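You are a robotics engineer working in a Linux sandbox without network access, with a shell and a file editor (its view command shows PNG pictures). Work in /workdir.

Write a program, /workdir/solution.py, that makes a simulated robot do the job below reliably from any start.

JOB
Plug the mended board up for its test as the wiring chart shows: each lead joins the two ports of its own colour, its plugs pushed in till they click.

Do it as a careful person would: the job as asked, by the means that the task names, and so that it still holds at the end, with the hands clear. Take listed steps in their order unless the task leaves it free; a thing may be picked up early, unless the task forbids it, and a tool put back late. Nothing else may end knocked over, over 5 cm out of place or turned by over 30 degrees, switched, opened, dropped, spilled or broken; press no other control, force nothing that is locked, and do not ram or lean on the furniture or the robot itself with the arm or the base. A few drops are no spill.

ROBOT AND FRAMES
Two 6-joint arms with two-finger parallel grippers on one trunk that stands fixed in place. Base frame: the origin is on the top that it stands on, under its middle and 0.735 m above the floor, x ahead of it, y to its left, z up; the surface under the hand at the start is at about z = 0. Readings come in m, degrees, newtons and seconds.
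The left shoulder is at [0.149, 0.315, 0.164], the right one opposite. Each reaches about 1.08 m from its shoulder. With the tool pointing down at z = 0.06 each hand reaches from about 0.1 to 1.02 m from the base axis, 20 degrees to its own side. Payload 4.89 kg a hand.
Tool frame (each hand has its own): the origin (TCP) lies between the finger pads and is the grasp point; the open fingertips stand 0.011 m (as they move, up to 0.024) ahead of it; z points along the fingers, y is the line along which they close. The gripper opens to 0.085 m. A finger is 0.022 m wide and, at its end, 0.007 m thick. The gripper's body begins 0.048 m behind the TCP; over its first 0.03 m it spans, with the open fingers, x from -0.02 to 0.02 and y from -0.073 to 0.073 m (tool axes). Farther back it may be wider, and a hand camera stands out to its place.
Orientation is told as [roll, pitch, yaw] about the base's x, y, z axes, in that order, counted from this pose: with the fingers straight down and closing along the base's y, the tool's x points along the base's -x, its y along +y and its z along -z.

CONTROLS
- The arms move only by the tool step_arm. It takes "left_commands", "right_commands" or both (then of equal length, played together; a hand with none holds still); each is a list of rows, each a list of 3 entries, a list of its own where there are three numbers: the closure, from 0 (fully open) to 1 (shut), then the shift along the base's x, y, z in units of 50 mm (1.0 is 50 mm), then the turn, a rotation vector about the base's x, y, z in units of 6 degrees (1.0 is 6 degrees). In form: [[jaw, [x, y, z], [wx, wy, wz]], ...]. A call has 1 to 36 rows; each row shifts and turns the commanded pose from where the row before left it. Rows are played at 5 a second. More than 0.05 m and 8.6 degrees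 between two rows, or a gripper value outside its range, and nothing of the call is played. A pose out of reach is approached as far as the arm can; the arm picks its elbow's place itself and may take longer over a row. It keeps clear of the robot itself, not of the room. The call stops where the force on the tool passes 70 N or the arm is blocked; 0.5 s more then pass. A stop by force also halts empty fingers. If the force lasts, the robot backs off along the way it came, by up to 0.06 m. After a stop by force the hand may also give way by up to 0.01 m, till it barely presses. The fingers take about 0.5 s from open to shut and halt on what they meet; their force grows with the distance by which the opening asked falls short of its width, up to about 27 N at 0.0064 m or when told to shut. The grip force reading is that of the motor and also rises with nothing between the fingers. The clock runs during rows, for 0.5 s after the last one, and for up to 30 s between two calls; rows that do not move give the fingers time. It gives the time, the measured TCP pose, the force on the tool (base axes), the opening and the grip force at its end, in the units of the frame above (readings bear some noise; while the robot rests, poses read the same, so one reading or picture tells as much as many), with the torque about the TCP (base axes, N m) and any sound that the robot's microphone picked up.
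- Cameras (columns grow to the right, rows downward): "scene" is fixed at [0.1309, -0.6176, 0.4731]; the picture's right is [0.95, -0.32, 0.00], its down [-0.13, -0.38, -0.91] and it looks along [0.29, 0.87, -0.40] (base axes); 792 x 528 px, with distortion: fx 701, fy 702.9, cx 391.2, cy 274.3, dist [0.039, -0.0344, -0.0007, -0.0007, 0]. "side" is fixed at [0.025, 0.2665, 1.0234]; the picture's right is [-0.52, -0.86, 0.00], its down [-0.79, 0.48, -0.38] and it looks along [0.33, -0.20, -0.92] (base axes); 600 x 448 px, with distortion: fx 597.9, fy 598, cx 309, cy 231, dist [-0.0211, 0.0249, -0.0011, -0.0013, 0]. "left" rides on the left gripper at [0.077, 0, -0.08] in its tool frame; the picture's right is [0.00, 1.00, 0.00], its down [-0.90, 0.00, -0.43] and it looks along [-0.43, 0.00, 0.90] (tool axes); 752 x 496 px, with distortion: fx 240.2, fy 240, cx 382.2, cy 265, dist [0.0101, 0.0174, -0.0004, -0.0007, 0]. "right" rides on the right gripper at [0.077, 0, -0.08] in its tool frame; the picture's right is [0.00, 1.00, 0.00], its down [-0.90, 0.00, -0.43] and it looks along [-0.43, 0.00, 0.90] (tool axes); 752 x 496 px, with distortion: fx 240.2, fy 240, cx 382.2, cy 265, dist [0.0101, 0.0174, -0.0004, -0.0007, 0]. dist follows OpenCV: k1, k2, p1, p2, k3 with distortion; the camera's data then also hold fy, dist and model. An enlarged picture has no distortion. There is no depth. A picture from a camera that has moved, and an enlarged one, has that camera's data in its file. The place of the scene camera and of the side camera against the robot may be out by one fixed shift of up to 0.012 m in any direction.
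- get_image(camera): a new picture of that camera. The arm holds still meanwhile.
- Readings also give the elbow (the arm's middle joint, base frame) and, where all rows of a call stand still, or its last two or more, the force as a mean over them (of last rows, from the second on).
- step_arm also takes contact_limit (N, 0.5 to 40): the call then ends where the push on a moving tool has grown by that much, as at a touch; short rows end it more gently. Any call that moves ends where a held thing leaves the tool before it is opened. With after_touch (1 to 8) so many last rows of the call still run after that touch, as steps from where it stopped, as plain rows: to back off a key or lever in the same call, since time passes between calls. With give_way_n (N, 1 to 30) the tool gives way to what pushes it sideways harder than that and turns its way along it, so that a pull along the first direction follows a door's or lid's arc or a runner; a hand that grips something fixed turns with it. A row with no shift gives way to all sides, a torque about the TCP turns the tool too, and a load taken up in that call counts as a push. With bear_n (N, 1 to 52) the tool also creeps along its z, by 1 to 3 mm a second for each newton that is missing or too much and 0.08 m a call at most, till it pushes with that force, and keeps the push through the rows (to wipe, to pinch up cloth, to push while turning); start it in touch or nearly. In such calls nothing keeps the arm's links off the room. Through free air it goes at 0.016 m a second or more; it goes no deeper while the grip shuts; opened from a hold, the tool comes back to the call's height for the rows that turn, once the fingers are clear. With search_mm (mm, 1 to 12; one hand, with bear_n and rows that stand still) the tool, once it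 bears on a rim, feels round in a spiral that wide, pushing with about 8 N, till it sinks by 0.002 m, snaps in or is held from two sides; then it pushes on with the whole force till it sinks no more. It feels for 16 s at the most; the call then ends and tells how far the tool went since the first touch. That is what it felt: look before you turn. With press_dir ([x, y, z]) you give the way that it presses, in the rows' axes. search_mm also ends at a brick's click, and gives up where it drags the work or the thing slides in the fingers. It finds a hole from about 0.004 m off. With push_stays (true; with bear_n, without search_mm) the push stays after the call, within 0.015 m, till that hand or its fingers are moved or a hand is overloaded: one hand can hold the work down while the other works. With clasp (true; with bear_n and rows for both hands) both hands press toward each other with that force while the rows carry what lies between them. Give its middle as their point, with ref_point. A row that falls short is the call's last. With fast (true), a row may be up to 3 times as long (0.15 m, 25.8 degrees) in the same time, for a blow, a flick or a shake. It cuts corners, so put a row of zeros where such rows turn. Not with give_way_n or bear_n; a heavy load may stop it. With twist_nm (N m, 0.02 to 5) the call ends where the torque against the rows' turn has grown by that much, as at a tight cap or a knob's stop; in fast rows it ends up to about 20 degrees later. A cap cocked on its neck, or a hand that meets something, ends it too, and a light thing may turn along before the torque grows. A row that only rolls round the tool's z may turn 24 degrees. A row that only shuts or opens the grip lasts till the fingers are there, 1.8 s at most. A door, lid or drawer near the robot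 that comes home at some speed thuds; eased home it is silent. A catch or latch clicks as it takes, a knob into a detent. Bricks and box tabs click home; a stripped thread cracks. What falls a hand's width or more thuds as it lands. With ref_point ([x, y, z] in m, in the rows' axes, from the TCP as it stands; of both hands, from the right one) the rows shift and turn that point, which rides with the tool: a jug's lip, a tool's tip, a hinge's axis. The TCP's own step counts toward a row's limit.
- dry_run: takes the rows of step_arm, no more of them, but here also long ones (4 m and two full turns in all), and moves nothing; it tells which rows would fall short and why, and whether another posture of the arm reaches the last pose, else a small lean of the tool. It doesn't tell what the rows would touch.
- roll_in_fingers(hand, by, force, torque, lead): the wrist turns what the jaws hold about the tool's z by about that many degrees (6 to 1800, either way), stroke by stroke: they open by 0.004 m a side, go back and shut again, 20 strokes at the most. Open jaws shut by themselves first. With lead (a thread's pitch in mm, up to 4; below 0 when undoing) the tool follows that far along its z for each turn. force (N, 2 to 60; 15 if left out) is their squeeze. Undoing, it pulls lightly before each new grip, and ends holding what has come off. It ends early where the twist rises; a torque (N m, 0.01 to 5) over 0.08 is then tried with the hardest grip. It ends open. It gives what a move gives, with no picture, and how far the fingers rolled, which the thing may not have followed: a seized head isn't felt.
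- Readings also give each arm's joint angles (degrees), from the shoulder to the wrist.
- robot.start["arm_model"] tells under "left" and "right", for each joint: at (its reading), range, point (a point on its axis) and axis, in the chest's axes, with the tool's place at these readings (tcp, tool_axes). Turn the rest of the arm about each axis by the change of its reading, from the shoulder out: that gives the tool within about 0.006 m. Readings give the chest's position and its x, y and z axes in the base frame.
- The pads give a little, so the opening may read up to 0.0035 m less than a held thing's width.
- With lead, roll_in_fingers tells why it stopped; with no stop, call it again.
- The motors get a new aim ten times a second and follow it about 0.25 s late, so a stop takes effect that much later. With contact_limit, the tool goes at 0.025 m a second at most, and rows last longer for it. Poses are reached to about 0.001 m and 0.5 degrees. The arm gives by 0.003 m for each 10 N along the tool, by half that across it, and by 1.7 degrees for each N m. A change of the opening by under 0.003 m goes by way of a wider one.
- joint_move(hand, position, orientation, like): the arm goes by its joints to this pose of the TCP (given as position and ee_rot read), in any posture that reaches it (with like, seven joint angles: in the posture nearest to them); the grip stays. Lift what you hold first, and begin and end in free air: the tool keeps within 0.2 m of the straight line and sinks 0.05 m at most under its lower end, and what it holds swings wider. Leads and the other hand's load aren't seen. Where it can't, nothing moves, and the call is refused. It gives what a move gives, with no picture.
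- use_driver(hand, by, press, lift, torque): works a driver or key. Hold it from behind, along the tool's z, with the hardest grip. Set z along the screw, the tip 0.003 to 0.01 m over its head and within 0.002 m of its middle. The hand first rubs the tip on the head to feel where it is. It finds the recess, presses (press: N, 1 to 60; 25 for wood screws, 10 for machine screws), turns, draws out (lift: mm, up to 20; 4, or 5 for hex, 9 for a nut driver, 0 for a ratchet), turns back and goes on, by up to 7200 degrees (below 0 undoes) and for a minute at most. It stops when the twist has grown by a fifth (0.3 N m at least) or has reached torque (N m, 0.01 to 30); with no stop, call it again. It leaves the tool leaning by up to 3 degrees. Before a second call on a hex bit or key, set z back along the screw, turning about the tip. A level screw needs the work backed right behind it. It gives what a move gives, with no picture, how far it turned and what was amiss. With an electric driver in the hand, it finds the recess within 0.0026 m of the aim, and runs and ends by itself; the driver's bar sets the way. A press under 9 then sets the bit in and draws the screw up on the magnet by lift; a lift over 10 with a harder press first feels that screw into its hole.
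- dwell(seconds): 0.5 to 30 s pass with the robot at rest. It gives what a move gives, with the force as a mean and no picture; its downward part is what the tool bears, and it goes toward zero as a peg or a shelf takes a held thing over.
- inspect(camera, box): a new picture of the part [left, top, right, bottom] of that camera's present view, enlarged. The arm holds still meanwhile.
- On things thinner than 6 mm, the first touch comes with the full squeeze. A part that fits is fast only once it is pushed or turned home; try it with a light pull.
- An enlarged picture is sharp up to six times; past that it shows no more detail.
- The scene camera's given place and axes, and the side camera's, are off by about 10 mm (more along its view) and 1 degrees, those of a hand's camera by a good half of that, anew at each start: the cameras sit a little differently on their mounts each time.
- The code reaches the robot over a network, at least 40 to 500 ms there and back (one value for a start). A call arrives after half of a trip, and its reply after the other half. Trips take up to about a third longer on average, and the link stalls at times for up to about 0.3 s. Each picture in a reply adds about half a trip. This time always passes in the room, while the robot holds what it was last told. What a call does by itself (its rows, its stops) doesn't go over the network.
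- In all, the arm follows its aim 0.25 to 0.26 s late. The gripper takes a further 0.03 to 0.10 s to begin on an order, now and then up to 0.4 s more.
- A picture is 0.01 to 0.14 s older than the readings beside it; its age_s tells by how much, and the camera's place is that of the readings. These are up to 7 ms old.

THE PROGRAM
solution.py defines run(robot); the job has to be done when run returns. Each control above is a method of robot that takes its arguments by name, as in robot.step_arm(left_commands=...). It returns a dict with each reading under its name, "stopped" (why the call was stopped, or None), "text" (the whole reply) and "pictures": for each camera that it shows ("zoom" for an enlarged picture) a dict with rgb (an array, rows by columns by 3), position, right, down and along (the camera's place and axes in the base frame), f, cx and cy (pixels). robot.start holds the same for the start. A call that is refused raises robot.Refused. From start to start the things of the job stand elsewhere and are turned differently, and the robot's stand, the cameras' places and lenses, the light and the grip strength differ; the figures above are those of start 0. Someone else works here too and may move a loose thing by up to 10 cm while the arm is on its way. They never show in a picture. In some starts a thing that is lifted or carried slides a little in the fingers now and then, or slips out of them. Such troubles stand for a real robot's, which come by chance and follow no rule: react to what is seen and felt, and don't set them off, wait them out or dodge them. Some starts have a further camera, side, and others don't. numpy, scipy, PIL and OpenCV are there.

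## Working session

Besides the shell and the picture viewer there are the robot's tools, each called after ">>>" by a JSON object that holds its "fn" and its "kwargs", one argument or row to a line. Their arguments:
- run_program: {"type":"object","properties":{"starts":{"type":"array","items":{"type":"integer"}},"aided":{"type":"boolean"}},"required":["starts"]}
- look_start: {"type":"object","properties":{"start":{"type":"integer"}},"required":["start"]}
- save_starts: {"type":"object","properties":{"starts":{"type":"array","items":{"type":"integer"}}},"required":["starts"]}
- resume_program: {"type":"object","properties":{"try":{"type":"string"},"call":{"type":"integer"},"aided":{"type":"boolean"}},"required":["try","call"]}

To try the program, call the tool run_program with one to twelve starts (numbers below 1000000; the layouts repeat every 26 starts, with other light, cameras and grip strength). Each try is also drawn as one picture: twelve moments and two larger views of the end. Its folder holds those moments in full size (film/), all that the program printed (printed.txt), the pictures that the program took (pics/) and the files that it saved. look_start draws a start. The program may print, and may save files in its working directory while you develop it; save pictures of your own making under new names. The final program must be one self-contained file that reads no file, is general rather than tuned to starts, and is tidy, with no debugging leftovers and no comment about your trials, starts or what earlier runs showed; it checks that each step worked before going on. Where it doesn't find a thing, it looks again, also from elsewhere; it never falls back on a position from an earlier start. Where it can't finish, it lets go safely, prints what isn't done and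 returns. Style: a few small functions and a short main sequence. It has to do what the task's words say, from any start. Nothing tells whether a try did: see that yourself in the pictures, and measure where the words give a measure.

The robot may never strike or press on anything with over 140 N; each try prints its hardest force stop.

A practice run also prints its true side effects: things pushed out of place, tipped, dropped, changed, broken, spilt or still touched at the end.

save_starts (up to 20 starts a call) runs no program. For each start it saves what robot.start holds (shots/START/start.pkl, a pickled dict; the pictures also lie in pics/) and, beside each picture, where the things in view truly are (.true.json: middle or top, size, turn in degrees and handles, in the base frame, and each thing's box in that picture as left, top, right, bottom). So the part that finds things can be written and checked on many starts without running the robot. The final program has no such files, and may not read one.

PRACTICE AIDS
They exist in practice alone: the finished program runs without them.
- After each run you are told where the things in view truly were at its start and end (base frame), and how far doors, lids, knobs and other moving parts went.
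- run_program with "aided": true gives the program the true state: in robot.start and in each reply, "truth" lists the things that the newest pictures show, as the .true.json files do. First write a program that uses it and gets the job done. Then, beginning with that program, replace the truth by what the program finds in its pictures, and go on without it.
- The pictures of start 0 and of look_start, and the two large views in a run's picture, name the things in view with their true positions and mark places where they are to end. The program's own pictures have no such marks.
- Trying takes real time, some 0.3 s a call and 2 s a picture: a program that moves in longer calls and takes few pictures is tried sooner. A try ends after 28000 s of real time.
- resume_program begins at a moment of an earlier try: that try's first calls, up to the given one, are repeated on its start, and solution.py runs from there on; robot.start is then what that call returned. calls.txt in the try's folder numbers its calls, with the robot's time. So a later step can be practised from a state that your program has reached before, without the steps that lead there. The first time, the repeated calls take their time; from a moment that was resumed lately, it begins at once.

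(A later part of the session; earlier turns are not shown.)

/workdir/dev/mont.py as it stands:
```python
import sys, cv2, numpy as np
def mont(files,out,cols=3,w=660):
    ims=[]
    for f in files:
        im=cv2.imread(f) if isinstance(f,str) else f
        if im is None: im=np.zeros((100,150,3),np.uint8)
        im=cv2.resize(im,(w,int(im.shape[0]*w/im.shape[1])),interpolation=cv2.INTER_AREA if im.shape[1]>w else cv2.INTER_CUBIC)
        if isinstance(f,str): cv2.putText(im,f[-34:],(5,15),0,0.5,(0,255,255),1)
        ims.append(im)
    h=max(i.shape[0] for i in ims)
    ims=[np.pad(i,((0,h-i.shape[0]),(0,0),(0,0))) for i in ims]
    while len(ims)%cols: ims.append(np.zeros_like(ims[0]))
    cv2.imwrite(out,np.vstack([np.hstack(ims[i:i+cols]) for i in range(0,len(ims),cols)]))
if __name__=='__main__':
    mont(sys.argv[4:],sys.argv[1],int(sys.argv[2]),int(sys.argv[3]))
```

View /workdir/dev/m1.png

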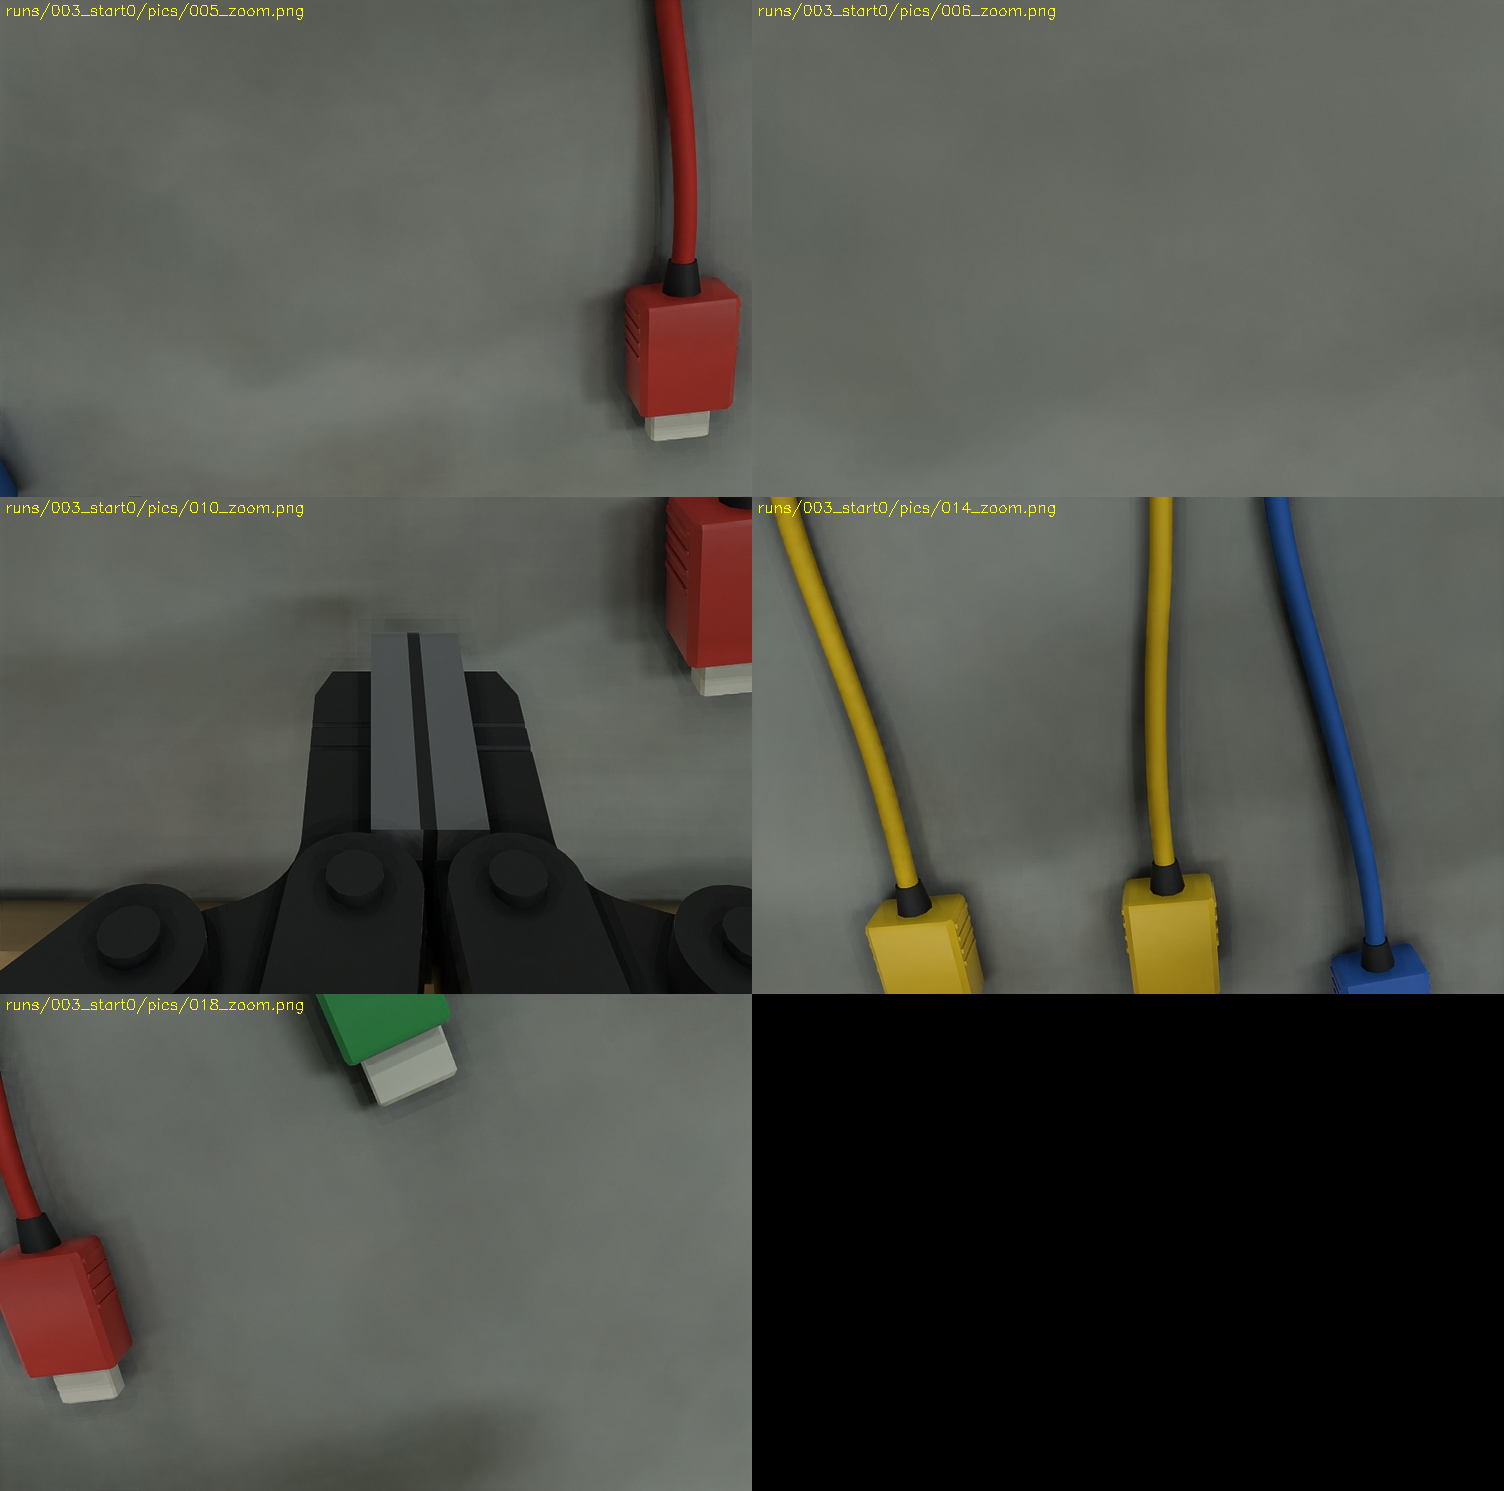

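View /workdir/runs/003_start0/film.png

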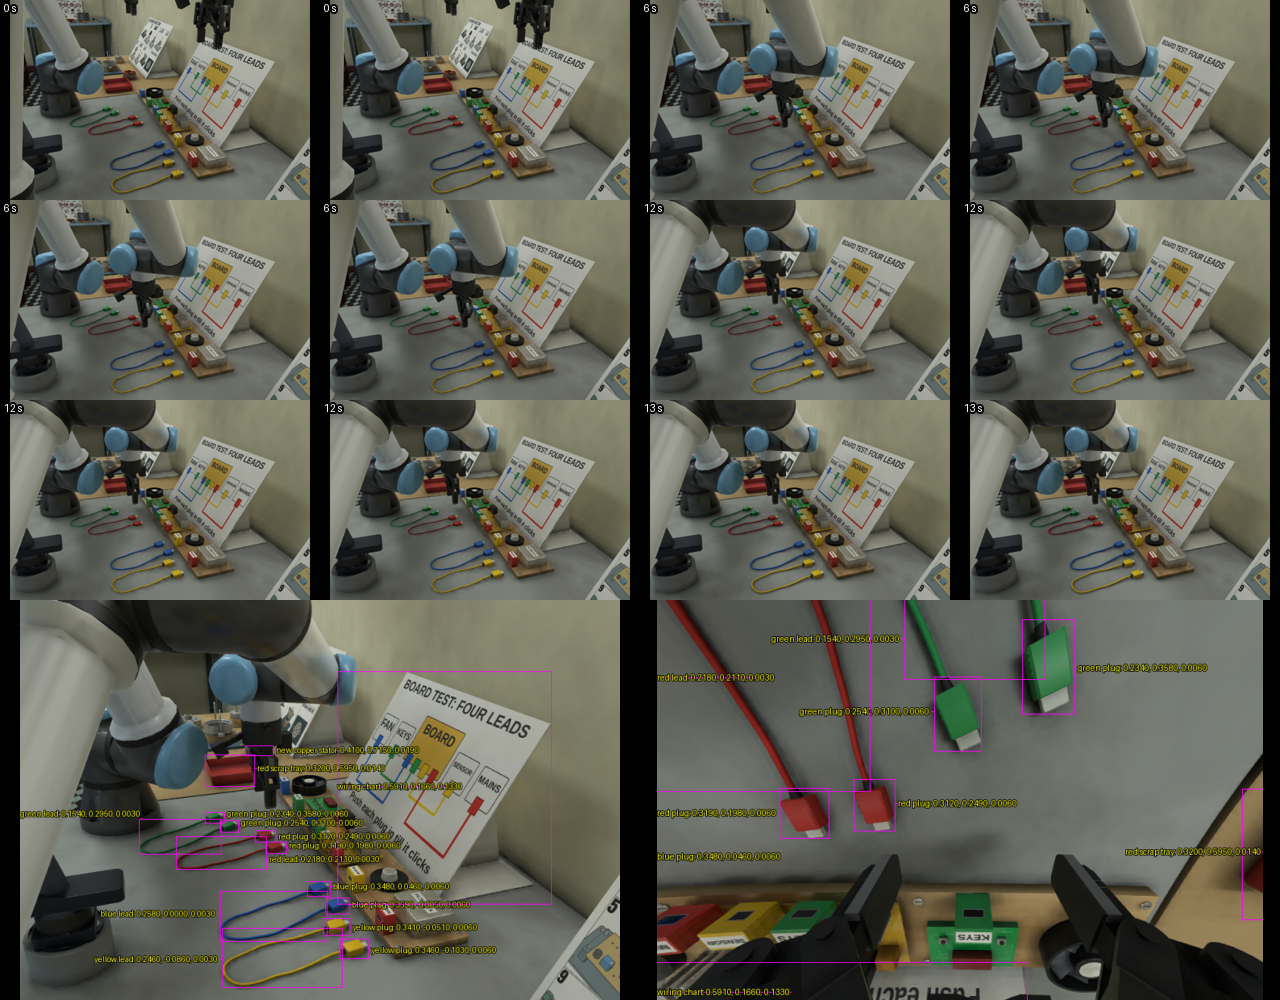

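```bash
cd /workdir; cat > dev/base.py <<'E'
import numpy as np, pickle
from scipy.spatial.transform import Rotation as Rot
class X:
    def __init__(s, robot):
        s.robot=robot; s.r=robot.start; s.shots=[]
        s.cmd={h:(np.array(s.r[h+'_position']), Rot.from_euler('xyz', s.r[h+'_ee_rot'], degrees=True)) for h in ('left','right')}
        s.jaw={h:1-s.r[h+'_gripper_width']/0.085 if s.r[h+'_grasp_force']<5 else 1 for h in ('left','right')}
        s.jaw={h:float(np.clip(v,0,1)) for h,v in s.jaw.items()}
    def rows(s, hand, p, rpy, jaw, step=0.04):
        p0,R0=s.cmd[hand]
        R1 = Rot.from_euler('xyz', rpy, degrees=True) if rpy is not None else R0
        d = np.array(p)-p0; w = np.degrees((R1*R0.inv()).as_rotvec())
        n = int(min(33,max(1, np.ceil(np.linalg.norm(d)/step), np.ceil(np.linalg.norm(w)/8))))
        return [[jaw, list(d/n/0.05), list(w/n/6)]]*n, R1
    def move(s, hand, p, rpy=None, jaw=None, step=0.04, rest=0, **kw):
        if jaw is not None: s.jaw[hand]=jaw
        rows,R1=s.rows(hand,p,rpy,s.jaw[hand],step)
        rows=rows+[[s.jaw[hand],[0,0,0],[0,0,0]]]*rest
        s.r = s.robot.step_arm(**{hand+'_commands': rows}, **kw)
        s.cmd[hand]=(np.array(p,float),R1)
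        s.show(hand, f'move {np.round(p,4)} {rpy}')
        if s.r['stopped'] or kw: s.sync(hand)
    def sync(s,h): s.cmd[h]=(np.array(s.r[h+'_position']), Rot.from_euler('xyz', s.r[h+'_ee_rot'], degrees=True))
    def show(s, h, tag=''):
        r=s.r
        extra=[l for l in r['text'].split('\n') if not l.startswith(('left_','right_','chest','time_s')) and 'joints allow' not in l]
        print(r['time_s'], h, tag, '->', r[h+'_position'], r[h+'_ee_rot'], 'F',r[h+'_contact_force'],'M',r[h+'_moment'],'w',r[h+'_gripper_width'],r[h+'_grasp_force'], r['stopped'], extra)
    def dwell(s,h,t=0.5):
        s.r=s.robot.dwell(seconds=t); s.show(h,'dwell')
    def snap(s, cam, box=None, tag=''):
        r = s.robot.inspect(camera=cam, box=[int(b) for b in box]) if box is not None else s.robot.get_image(camera=cam)
        p=dict(list(r['pictures'].values())[0]); p['cam']=cam; p['tag']=tag; p['read']={k:v for k,v in s.r.items() if k!='pictures'}; p['truth']=r.get('truth')
        s.shots.append(p); return p
    def save(s): pickle.dump(s.shots, open('shots.pkl','wb'))
def proj(p,P):
    d=np.array(P)-p['position']; z=d@p['along']
    return np.array([p['cx']+p['f']*(d@p['right'])/z, p['cy']+p['f']*(d@p['down'])/z])
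E
cat dev/base.py - > solution.py <<'E'
def run(robot):
    x=X(robot)
    for hand,y0 in (('right',0.13),('left',0.25)):
        if hand=='left':
            x.move('right',[0.35,-0.25,0.3],[0,0,0])
        for p,rpy in (([0.34,y0,0.18],[0,0,0]),([0.36,y0+0.06,0.15],[0,0,-40]),([0.36,y0-0.06,0.15],[0,0,40]),([0.36,y0,0.14],[0,-25,0]),([0.36,y0,0.14],[0,20,0]),([0.33,y0,0.14],[22,0,0]),([0.33,y0,0.14],[-22,0,0]),([0.33,y0,0.10],[0,0,0])):
            x.move(hand,p,rpy,rest=2)
            x.snap(hand,tag='cal'); x.dwell(hand); x.snap(hand,tag='cal2')
        ports=[-0.085,0.025,0.11,0.148] if hand=='right' else [0.19,0.23,0.32,0.43]
        for y in ports:
            x.move(hand,[0.385,y,0.085],[0,-25,0],rest=2); x.dwell(hand)
            p=x.snap(hand,tag='port'); u=proj(p,[0.405,y,0.03]); x.snap(hand,[u[0]-63,u[1]-42,u[0]+63,u[1]+42],tag='portz')
        x.move(hand,[0.35,y,0.2],[0,0,0])
    x.save()
E
```

```text
(no output)
```

>>> {"fn": "run_program", "kwargs": {
  "starts": [0]
}}

```text
start 0: the program ran to its end; ended at 94 s after 99 calls; force stops 0; side effects: none; picture: runs/004_start0/film.png
truly, at the start (base frame, m): blue lead middle [0.258, 0.0, 0.003]; blue plug middle [0.348, 0.046, 0.006], turned -78.0 degrees; blue plug middle [0.359, -0.005, 0.006], turned -78.0 degrees; green lead middle [0.154, 0.295, 0.003]; green plug middle [0.234, 0.358, 0.006], turned -67.0 degrees; green plug middle [0.254, 0.31, 0.006], turned -67.0 degrees; yellow lead middle [0.246, -0.086, 0.003]; yellow plug middle [0.341, -0.051, 0.006], turned -85.0 degrees; yellow plug middle [0.346, -0.103, 0.006], turned -85.0 degrees; red lead middle [0.218, 0.211, 0.003]; red plug middle [0.312, 0.249, 0.006], turned -83.0 degrees; red plug middle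 [0.319, 0.198, 0.006], turned -83.0 degrees; wiring chart middle [0.591, 0.166, 0.133], turned -90.0 degrees; red scrap tray middle [0.32, 0.595, 0.014], turned -90.0 degrees; new copper stator middle [0.41, 0.715, 0.019], turned -90.0 degrees; burnt stator middle [0.235, 0.715, 0.019], turned -90.0 degrees
truly, at the end (base frame, m): blue lead middle [0.258, 0.0, 0.003]; blue plug middle [0.348, 0.046, 0.006], turned -78.0 degrees; blue plug middle [0.359, -0.005, 0.006], turned -78.0 degrees; green lead middle [0.154, 0.295, 0.003]; green plug middle [0.234, 0.358, 0.006], turned -67.0 degrees; green plug middle [0.254, 0.31, 0.006], turned -67.0 degrees; yellow lead middle [0.246, -0.086, 0.003]; yellow plug middle [0.341, -0.051, 0.006], turned -85.0 degrees; yellow plug middle [0.346, -0.103, 0.006], turned -85.0 degrees; red lead middle [0.218, 0.211, 0.003]; red plug middle [0.312, 0.249, 0.006], turned -83.0 degrees; red plug middle [0.319, 0.198, 0.006], turned -83.0 degrees; blue relay middle [0.325, -0.25, 0.014], turned -90.0 degrees; white block capacitor middle [0.325, -0.32, 0.018], turned -90.0 degrees; round buzzer middle [0.27, -0.25, 0.011], turned -90.0 degrees; wiring chart middle [0.591, 0.166, 0.133], turned -90.0 degrees
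6 0.25 0.14] [0, 20, 0] -> [0.3598, 0.2503, 0.1408] [0.1, 20.0, 0.0] F [0.4, -0.2, -0.5] M [0.01, 0.02, 0.02] w 0.0851 0.0 None []
69.1 left dwell -> [0.3598, 0.2503, 0.1408] [0.1, 19.9, 0.0] F [-0.5, -0.3, -0.2] M [-0.02, -0.02, 0.0] w 0.0851 0.0 None []
71.2 left move [0.33 0.25 0.14] [22, 0, 0] -> [0.3304, 0.2502, 0.1413] [22.0, 0.1, 0.1] F [0.3, -0.4, -0.1] M [0.04, -0.01, -0.02] w 0.0851 0.1 None []
72.7 left dwell -> [0.3304, 0.2502, 0.1413] [22.0, 0.2, 0.1] F [0.1, 0.6, 0.0] M [0.0, 0.01, 0.03] w 0.0851 0.0 None []
75.2 left move [0.33 0.25 0.14] [-22, 0, 0] -> [0.3296, 0.2495, 0.1402] [-22.2, -0.1, -0.2] F [0.6, 0.7, -0.2] M [0.01, 0.03, -0.02] w 0.0851 0.1 None []
76.5 left dwell -> [0.3295, 0.2496, 0.1402] [-22.1, 0.0, -0.2] F [0.3, 0.9, 0.5] M [-0.01, -0.01, -0.04] w 0.0851 0.1 None []
78.4 left move [0.33 0.25 0.1 ] [0, 0, 0] -> [0.3293, 0.2498, 0.1004] [-0.1, 0.1, -0.1] F [-0.5, 0.0, 0.1] M [0.04, 0.01, -0.01] w 0.0851 0.0 None []
79.8 left dwell -> [0.3293, 0.2498, 0.1004] [-0.2, 0.1, -0.1] F [0.1, -0.4, 0.9] M [-0.02, -0.01, 0.0] w 0.0851 0.0 None []
81.9 left move [0.385 0.19  0.085] [0, -25, 0] -> [0.3848, 0.1903, 0.085] [-0.1, -25.1, 0.2] F [-0.5, -0.9, -0.7] M [0.04, -0.01, -0.01] w 0.0851 0.2 None []
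83.0 left dwell -> [0.3848, 0.1903, 0.085] [-0.1, -25.1, 0.2] F [0.3, -0.3, -0.1] M [0.01, 0.0, 0.03] w 0.0851 0.1 None []
85.0 left move [0.385 0.23  0.085] [0, -25, 0] -> [0.3846, 0.2299, 0.0846] [-0.2, -25.1, 0.2] F [-0.2, -0.3, -0.4] M [0.01, 0.03, -0.02] w 0.0851 0.0 None []
86.1 left dwell -> [0.3846, 0.2298, 0.0846] [-0.1, -25.1, 0.2] F [1.1, 0.8, -0.8] M [-0.02, 0.02, -0.01] w 0.0851 0.0 None []
88.3 left move [0.385 0.32  0.085] [0, -25, 0] -> [0.3851, 0.3176, 0.0844] [-0.2, -25.1, 0.2] F [-1.0, -0.5, -0.4] M [0.01, 0.0, 0.0] w 0.0851 0.1 None []
89.4 left dwell -> [0.3851, 0.3176, 0.0843] [-0.1, -25.1, 0.2] F [0.3, 0.3, -0.1] M [0.0, -0.01, 0.01] w 0.0851 0.1 None []
90.8 left move [0.385 0.43  0.085] [0, -25, 0] -> [0.3851, 0.3176, 0.0844] [-0.1, -25.1, 0.2] F [0.2, 0.0, -0.3] M [-0.01, 0.02, 0.03] w 0.0851 0.0 None ["left hand out of reach, approached as far as the arm can: row 1 (row 1: the arm would meet the robot's body; short by 0.037 m and 0.0 degrees)"]
92.0 left dwell -> [0.3851, 0.3176, 0.0844] [-0.1, -25.1, 0.2] F [0.1, 0.3, 0.4] M [-0.01, 0.01, 0.0] w 0.0851 0.1 None []
93.8 left move [0.35 0.43 0.2 ] [0, 0, 0] -> [0.3487, 0.3178, 0.1996] [-0.2, -0.4, -0.2] F [0.2, 0.0, 0.0] M [0.01, -0.01, -0.03] w 0.0851 0.1 None []
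```

```bash
cd /workdir; cat > dev/sm.py <<'E'
import sys,pickle,cv2
sys.path.insert(0,'/workdir/dev')
from mont import mont
S=pickle.load(open(sys.argv[1]+'/shots.pkl','rb'))
tags=sys.argv[2].split(',')
ims=[]
for i,s in enumerate(S):
    if s['tag'] in tags or tags==['all']:
        im=s['rgb'][...,::-1].copy(); cv2.putText(im,f"{i} {s['cam']} {s['tag']}",(5,20),0,0.7,(0,255,255),2); ims.append(im)
if len(sys.argv)>5: ims=eval('ims['+sys.argv[5]+']')
mont(ims,'/workdir/dev/m1.png',int(sys.argv[3]),int(sys.argv[4]))
E
python3 dev/sm.py runs/004_start0 cal2 4 480; cp dev/m1.png dev/m2.png; python3 dev/sm.py runs/004_start0 port,portz 4 480 :14; head -24 runs/004_start0/printed.txt | cut -c1-150
```

```text
2.3 right move [0.34 0.13 0.18] [0, 0, 0] -> [0.3405, 0.13, 0.1797] [0.0, 0.0, 0.0] F [-0.1, 0.2, -0.2] M [0.0, 0.01, 0.03] w 0.0851 0.1 None []
3.7 right dwell -> [0.3405, 0.13, 0.1798] [0.0, 0.0, 0.0] F [-0.5, 0.4, 1.2] M [0.0, 0.0, 0.01] w 0.0851 0.0 None []
6.0 right move [0.36 0.19 0.15] [0, 0, -40] -> [0.3595, 0.1901, 0.1495] [0.2, 0.1, -40.0] F [0.5, 0.5, -0.5] M [0.0, 0.01, 0.02] w 0.0851 0.0 None []
7.4 right dwell -> [0.3596, 0.19, 0.1495] [0.2, 0.1, -40.0] F [-0.7, -0.3, -0.3] M [-0.03, -0.04, 0.03] w 0.0851 0.0 None []
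10.8 right move [0.36 0.07 0.15] [0, 0, 40] -> [0.3601, 0.071, 0.15] [0.1, -0.2, 40.0] F [0.5, -0.1, 0.0] M [-0.02, 0.0, -0.01] w 0.0851 0.1 None []
12.2 right dwell -> [0.36, 0.071, 0.1499] [0.1, -0.2, 40.0] F [0.2, 1.2, 0.5] M [-0.01, 0.0, 0.04] w 0.0851 0.1 None []
14.7 right move [0.36 0.13 0.14] [0, -25, 0] -> [0.3603, 0.1309, 0.1401] [0.3, -25.2, -0.2] F [0.3, 0.4, -1.3] M [0.0, -0.01, 0.01] w 0.0851 0.0 None 
16.1 right dwell -> [0.3602, 0.1309, 0.1401] [0.3, -25.1, -0.2] F [-0.1, 0.5, -0.4] M [-0.01, -0.02, -0.01] w 0.0851 0.1 None []
18.6 right move [0.36 0.13 0.14] [0, 20, 0] -> [0.3603, 0.1307, 0.1403] [-0.3, 20.0, -0.2] F [-0.3, 0.3, 0.4] M [0.01, 0.01, 0.0] w 0.0851 0.0 None []
20.0 right dwell -> [0.3604, 0.1308, 0.1403] [-0.3, 20.0, -0.2] F [0.3, -0.5, -0.8] M [0.03, 0.01, -0.03] w 0.0851 0.1 None []
22.1 right move [0.33 0.13 0.14] [22, 0, 0] -> [0.3306, 0.1302, 0.1397] [21.8, 0.0, 0.1] F [-0.5, 0.0, -0.3] M [-0.02, -0.01, -0.01] w 0.0851 0.1 None
23.4 right dwell -> [0.3307, 0.1302, 0.1397] [21.8, 0.0, 0.1] F [-0.2, 0.0, -0.2] M [-0.03, 0.03, 0.05] w 0.0851 0.0 None []
25.9 right move [0.33 0.13 0.14] [-22, 0, 0] -> [0.33, 0.1302, 0.1396] [-21.9, -0.1, 0.2] F [-1.0, -0.8, -0.8] M [-0.01, -0.02, 0.02] w 0.0851 0.0 Non
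27.3 right dwell -> [0.3301, 0.1302, 0.1396] [-21.9, -0.1, 0.2] F [0.9, 0.0, -0.3] M [-0.01, -0.02, 0.03] w 0.0851 0.0 None []
29.2 right move [0.33 0.13 0.1 ] [0, 0, 0] -> [0.3301, 0.1302, 0.0998] [0.1, -0.1, -0.1] F [-0.8, -1.2, -0.3] M [0.03, 0.0, 0.01] w 0.0851 0.1 None []
30.6 right dwell -> [0.33, 0.1302, 0.0997] [0.1, -0.1, -0.1] F [0.0, 0.3, -1.0] M [0.02, -0.03, 0.0] w 0.0851 0.0 None []
33.1 right move [ 0.385 -0.085  0.085] [0, -25, 0] -> [0.3848, -0.084, 0.0858] [0.3, -24.9, -0.1] F [-0.6, -0.4, 0.1] M [0.01, 0.02, -0.02] w 0.0851 0
34.3 right dwell -> [0.3849, -0.0838, 0.0858] [0.3, -24.9, -0.1] F [0.4, 0.1, 0.1] M [-0.02, 0.0, 0.0] w 0.0851 0.2 None []
36.4 right move [0.385 0.025 0.085] [0, -25, 0] -> [0.3851, 0.0261, 0.0857] [0.1, -24.9, -0.1] F [0.8, -0.1, 0.3] M [-0.01, 0.01, 0.01] w 0.0851 0.1 N
37.6 right dwell -> [0.3852, 0.026, 0.0857] [0.1, -24.9, -0.1] F [-0.1, -0.3, 0.1] M [-0.01, -0.01, -0.02] w 0.0851 0.0 None []
39.7 right move [0.385 0.11  0.085] [0, -25, 0] -> [0.3847, 0.1095, 0.086] [0.1, -24.9, -0.1] F [-0.6, -0.6, 0.3] M [0.05, 0.0, 0.0] w 0.0851 0.0 None
40.9 right dwell -> [0.3848, 0.1094, 0.0861] [0.1, -24.9, -0.1] F [0.4, -0.4, 0.3] M [0.02, 0.01, 0.0] w 0.0851 0.1 None []
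42.6 right move [0.385 0.148 0.085] [0, -25, 0] -> [0.3851, 0.1479, 0.0854] [0.1, -24.9, -0.1] F [-0.3, -0.4, 0.6] M [-0.01, -0.01, -0.01] w 0.0851 0.
43.7 right dwell -> [0.3852, 0.1479, 0.0855] [0.1, -24.9, -0.1] F [-1.0, -0.1, -0.2] M [-0.01, 0.03, -0.01] w 0.0851 0.0 None []
```

View /workdir/dev/m2.png

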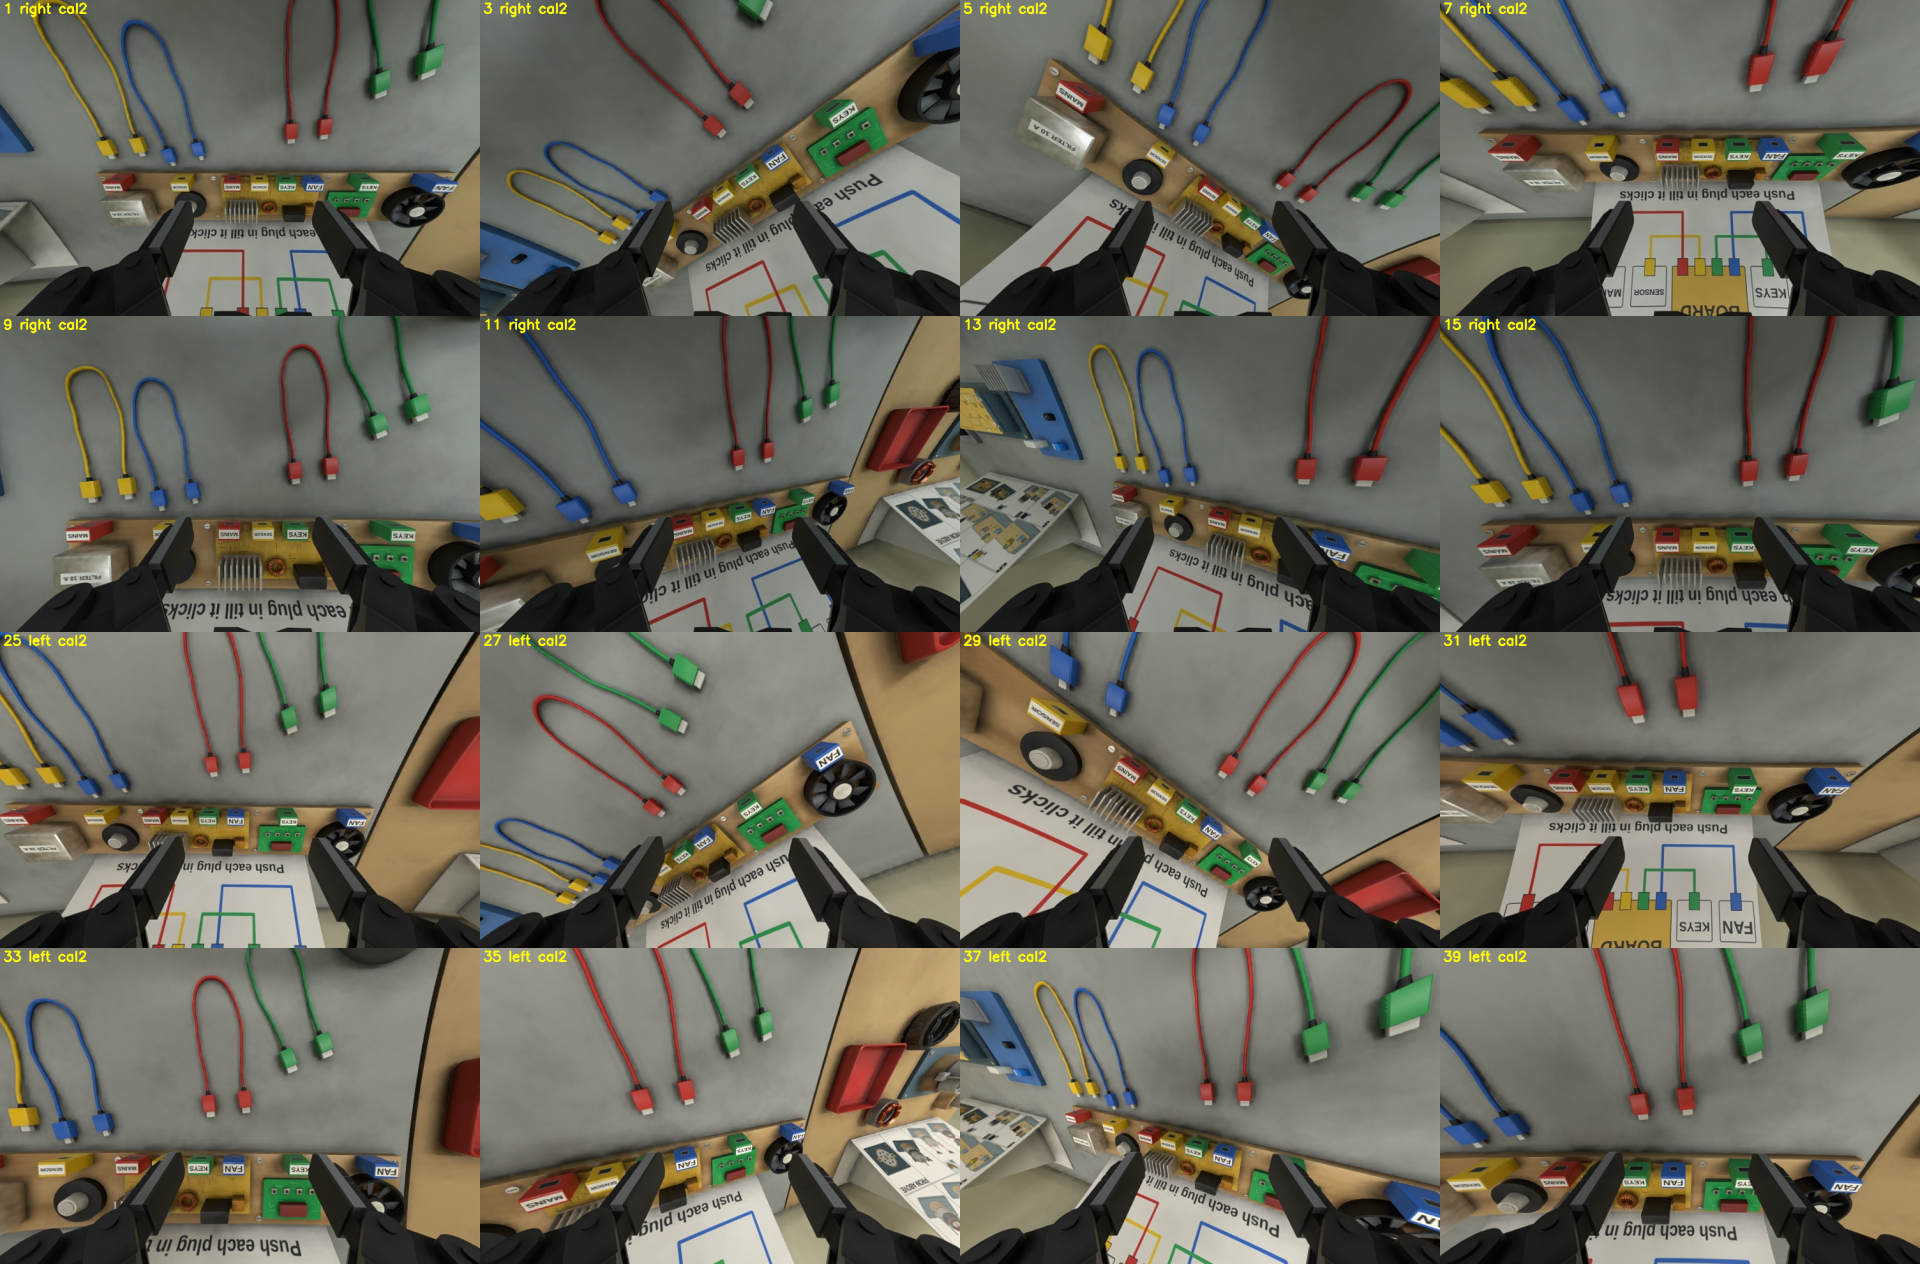

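View /workdir/dev/m1.png

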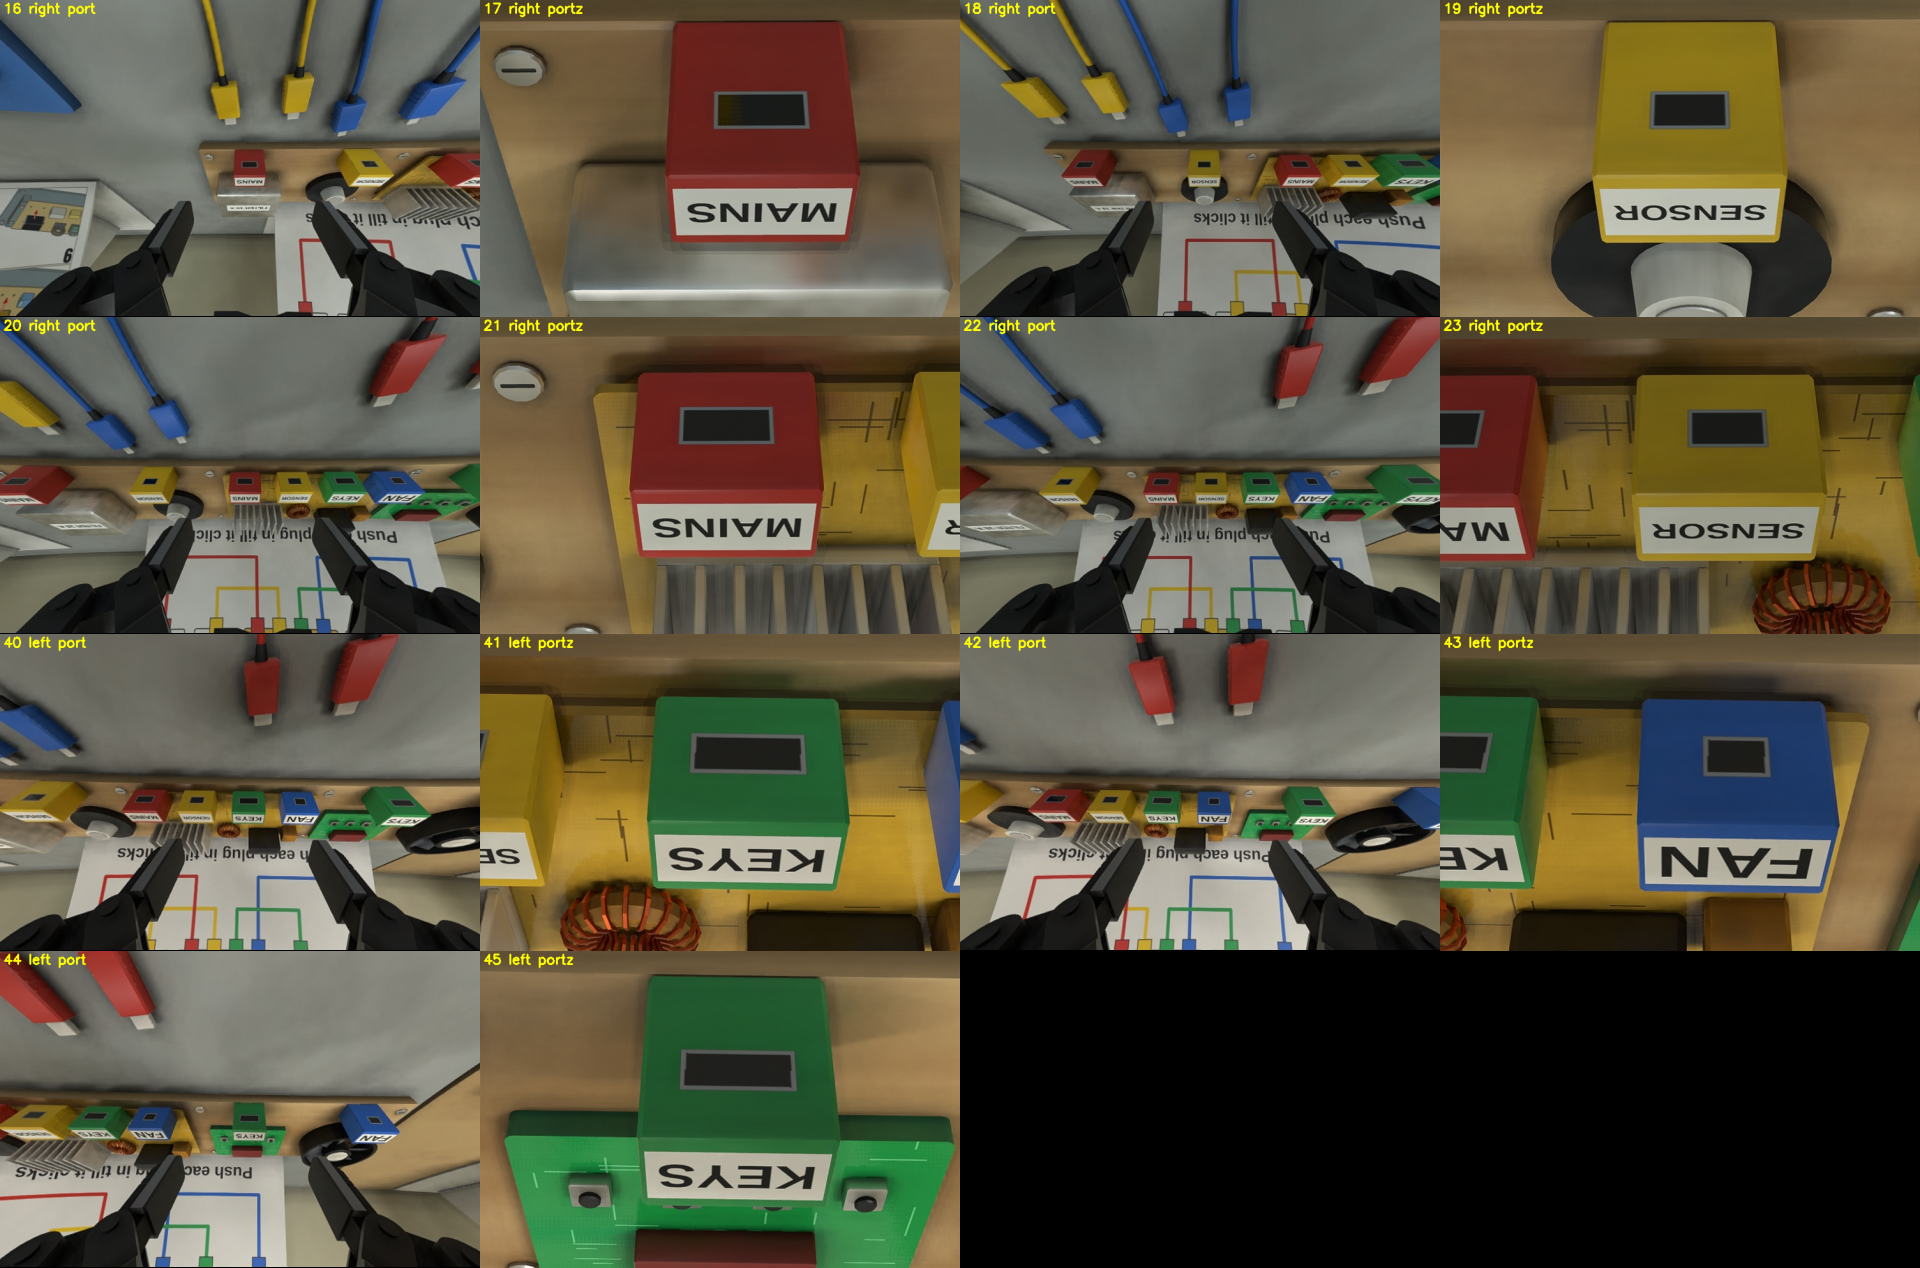

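```bash
cd /workdir; cat > dev/cal.py <<'E'
import pickle,cv2,numpy as np,itertools,time
from scipy.optimize import least_squares
from scipy.spatial.transform import Rotation as Rot
def axes(p): 
    return Rot.from_matrix(np.array([p['right'],p['down'],p['along']]).T).as_matrix()
def Kof(p): return np.array([[p['f'],0,p['cx']],[0,p.get('fy',p['f']),p['cy']],[0,0,1.]])
def norm(p,uv):
    uv=np.asarray(uv,float).reshape(-1,1,2)
    n=cv2.undistortPoints(uv,Kof(p),np.asarray(p.get('dist',np.zeros(5)),float)).reshape(-1,2)
    return np.c_[n,np.ones(len(n))]
def pose(p,c):
    R=axes(p); return p['position']+R@c[:3], R@Rot.from_rotvec(c[3:6]).as_matrix()
def feats(p):
    g=cv2.cvtColor(p['rgb'],cv2.COLOR_RGB2GRAY)
    m=np.full(g.shape,255,np.uint8)
    k,d=cv2.SIFT_create(contrastThreshold=0.02,enable_precise_upscale=True).detectAndCompute(g,m)
    return np.array([q.pt for q in k]),d
def epi(c,P,M):
    po=[pose(p,c) for p in P]; out=[]
    for i,j,a,b in M:
        ra=a@po[i][1].T; rb=b@po[j][1].T; t=po[j][0]-po[i][0]
        na=np.cross(t,rb)@po[i][1]; nb=np.cross(ra,t)@po[j][1]
        e=np.einsum('ij,ij->i',na,a)
        out.append(240*e/np.sqrt((na[:,:2]**2).sum(1)+(nb[:,:2]**2).sum(1)))
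    return np.concatenate(out)
def calib(P,verbose=True):
    F=[feats(p) for p in P]; M=[]
    bf=cv2.BFMatcher()
    for i,j in itertools.combinations(range(len(P)),2):
        mm=[(a.queryIdx,a.trainIdx) for a,b in bf.knnMatch(F[i][1],F[j][1],k=2) if a.distance<0.75*b.distance]
        if not mm: continue
        mm=np.array(mm); ua,ub=F[i][0][mm[:,0]],F[j][0][mm[:,1]]
        ok=np.linalg.norm(ua-ub,axis=1)>3
        if ok.sum()<3: continue
        a,b=norm(P[i],ua[ok]),norm(P[j],ub[ok])
        e=epi(np.zeros(6),P,[(i,j,a,b)]); ok=abs(e)<15
        M.append((i,j,a[ok],b[ok]))
    c=np.zeros(6)
    for fs in (3,1,0.3):
        r=least_squares(lambda c:epi(c,P,M),c,loss='cauchy',f_scale=fs,x_scale=[.001]*3+[.005]*3); c=r.x
    e=epi(c,P,M)
    if verbose: print(len(e),'matches',(abs(e)<1).sum(),'inl, med',np.median(abs(e)).round(3),'c mm',(c[:3]*1000).round(2),'deg',np.degrees(c[3:]).round(3))
    return c
if __name__=='__main__':
    S=pickle.load(open('/workdir/runs/004_start0/shots.pkl','rb'))
    for h in ('right','left'):
        for tag in (['cal'],['cal2'],['cal2','port']):
            P=[s for s in S if s['cam']==h and s['tag'] in tag]
            t=time.time(); calib(P); print(time.time()-t)
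        P=[s for s in S if s['cam']==h and s['tag']=='cal2']
        for sub in ([0,1,2,3,4],[0,5,6,7,1],[1,2,3,7],[0,1,2,7]):
            print(sub,end=' '); calib([P[k] for k in sub])
E
python3 dev/cal.py
```

```text
2915 matches 2380 inl, med 0.19 c mm [-5.55  1.17  6.83] deg [ 0.152 -0.39   0.054]
4.438246250152588
2992 matches 2447 inl, med 0.18 c mm [-5.32  1.37  7.06] deg [ 0.173 -0.426  0.043]
3.397773504257202
5459 matches 4345 inl, med 0.221 c mm [-5.69  1.59  7.27] deg [ 0.206 -0.35   0.047]
7.098412275314331
[0, 1, 2, 3, 4] 954 matches 771 inl, med 0.17 c mm [-5.45  1.58  7.36] deg [ 0.162 -0.413  0.071]
[0, 5, 6, 7, 1] 1217 matches 968 inl, med 0.187 c mm [-6.06  0.88  6.76] deg [ 0.182 -0.301 -0.087]
[1, 2, 3, 7] 544 matches 457 inl, med 0.149 c mm [-5.29  1.11  7.41] deg [ 0.198 -0.453  0.106]
[0, 1, 2, 7] 675 matches 537 inl, med 0.17 c mm [-2.44 -1.23 11.96] deg [ 0.189 -0.872  0.923]
2795 matches 2287 inl, med 0.209 c mm [-2.64 -0.51 11.45] deg [ 0.107  0.034 -0.76 ]
3.21802020072937
2804 matches 2273 inl, med 0.223 c mm [-2.59 -0.63 11.58] deg [ 0.074  0.021 -0.74 ]
2.9092936515808105
5312 matches 4307 inl, med 0.221 c mm [-2.55 -0.37 11.64] deg [ 0.118  0.015 -0.72 ]
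4.606854677200317
[0, 1, 2, 3, 4] 891 matches 689 inl, med 0.222 c mm [-2.58 -1.95 10.81] deg [ 0.085  0.021 -0.834]
[0, 5, 6, 7, 1] 1056 matches 860 inl, med 0.207 c mm [-3.05 -1.3  11.29] deg [ 0.071  0.184 -0.701]
[1, 2, 3, 7] 505 matches 417 inl, med 0.183 c mm [-2.07 -0.5  11.9 ] deg [-0.05  -0.091 -0.705]
[0, 1, 2, 7] 571 matches 455 inl, med 0.202 c mm [ 12.4   41.34 -74.98] deg [-2.000e-03 -2.269e+00  3.681e+00]/workdir/dev/cal.py:24: RuntimeWarning: invalid value encountered in divide
  out.append(240*e/np.sqrt((na[:,:2]**2).sum(1)+(nb[:,:2]**2).sum(1)))
```

```bash
cd /workdir; cat > dev/geo.py <<'E'
import sys; sys.path.insert(0,'/workdir/dev')
from cal import *
from scipy.ndimage import map_coordinates, gaussian_filter1d
def project(p,c,P):
    o,R=pose(p,c); d=(np.asarray(P)-o)@R; x=d[...,0]/d[...,2]; y=d[...,1]/d[...,2]
    k=p.get('dist',np.zeros(5)); r=x*x+y*y; g=1+r*(k[0]+r*(k[1]+r*k[4]))
    x,y=x*g+2*k[2]*x*y+k[3]*(r+2*x*x), y*g+k[2]*(r+2*y*y)+2*k[3]*x*y
    return np.stack([p['cx']+p['f']*x,p['cy']+p.get('fy',p['f'])*y],-1)
def ray(p,c,uv):
    o,R=pose(p,c); return o, norm(p,uv)@R.T
def hit(p,c,uv,ax,v):
    o,d=ray(p,c,uv); return o+d*((v-o[ax])/d[:,ax])[:,None]
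def tri(L):
    A=np.zeros((3,3)); b=np.zeros(3)
    for o,d in L:
        d=d/np.linalg.norm(d); M=np.eye(3)-np.outer(d,d); A+=M; b+=M@o
    x=np.linalg.solve(A,b)
    return x,[np.linalg.norm(np.cross(x-o,d/np.linalg.norm(d))) for o,d in L]
if __name__=='__main__':
    S=pickle.load(open('/workdir/runs/004_start0/shots.pkl','rb'))
    C={'right':np.r_[np.array([-5.69,1.59,7.27])/1000,np.radians([.206,-.35,.047])],'left':np.r_[np.array([-2.55,-.37,11.64])/1000,np.radians([.118,.015,-.72])]}
    # label centres
    for h in C:
      for y in [-0.085,0.025,0.11,0.148,0.19,0.23,0.32,0.43]:
        L=[]
        for s in S:
            if s['cam']!=h or s['tag'] not in('cal2','port'): continue
            u=project(s,C[h],[0.415,y,0.04])
            if not(20<u[0]<730 and 20<u[1]<300): continue
            hsv=cv2.cvtColor(s['rgb'],cv2.COLOR_RGB2HSV)
            m=((s['rgb'].min(2)>115)&(hsv[...,1]<60)).astype(np.uint8)
            m=cv2.morphologyEx(m,cv2.MORPH_CLOSE,np.ones((3,3)))
            best=None
            for cn in cv2.findContours(m,cv2.RETR_EXTERNAL,cv2.CHAIN_APPROX_NONE)[0]:
                hu=cv2.convexHull(cn); M=cv2.moments(hu)
                if M['m00']<60 or M['m00']>1500: continue
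                q=np.array([M['m10'],M['m01']])/M['m00']
                if np.linalg.norm(q-u)<14: best=q
            if best is not None:
                o,d=ray(s,C[h],best); L.append((o,d[0]))
        if len(L)>2:
            x,e=tri(L); print(h,y,x.round(4),(np.array(e)*1000).round(1))
E
python3 dev/geo.py; python3 - <<'E'
import pickle,cv2,sys
sys.path.insert(0,'/workdir/dev')
from mont import mont
S=pickle.load(open('/workdir/runs/004_start0/shots.pkl','rb'))
mont([S[i]['rgb'][...,::-1] for i in (17,21,41,43)],'/workdir/dev/m1.png',2,752)
E
```

```text
right 0.11 [0.4036 0.1039 0.0421] [1.  1.7 2.1 0.1]
right 0.148 [0.4    0.1478 0.0446] [0.2 0.1 0.2]
right 0.19 [0.4001 0.1918 0.0445] [0.1 0.3 0.3]
left 0.148 [0.4004 0.1469 0.044 ] [0.1 0.3 0.3]
left 0.19 [0.4006 0.191  0.0437] [0.3 0.2 0.3 0.3]
left 0.23 [0.3996 0.2353 0.0445] [0.2 0.1 0.1 0.1]
left 0.32 [0.3997 0.3193 0.0442] [0.2 0.3 0.2 0.1]
```

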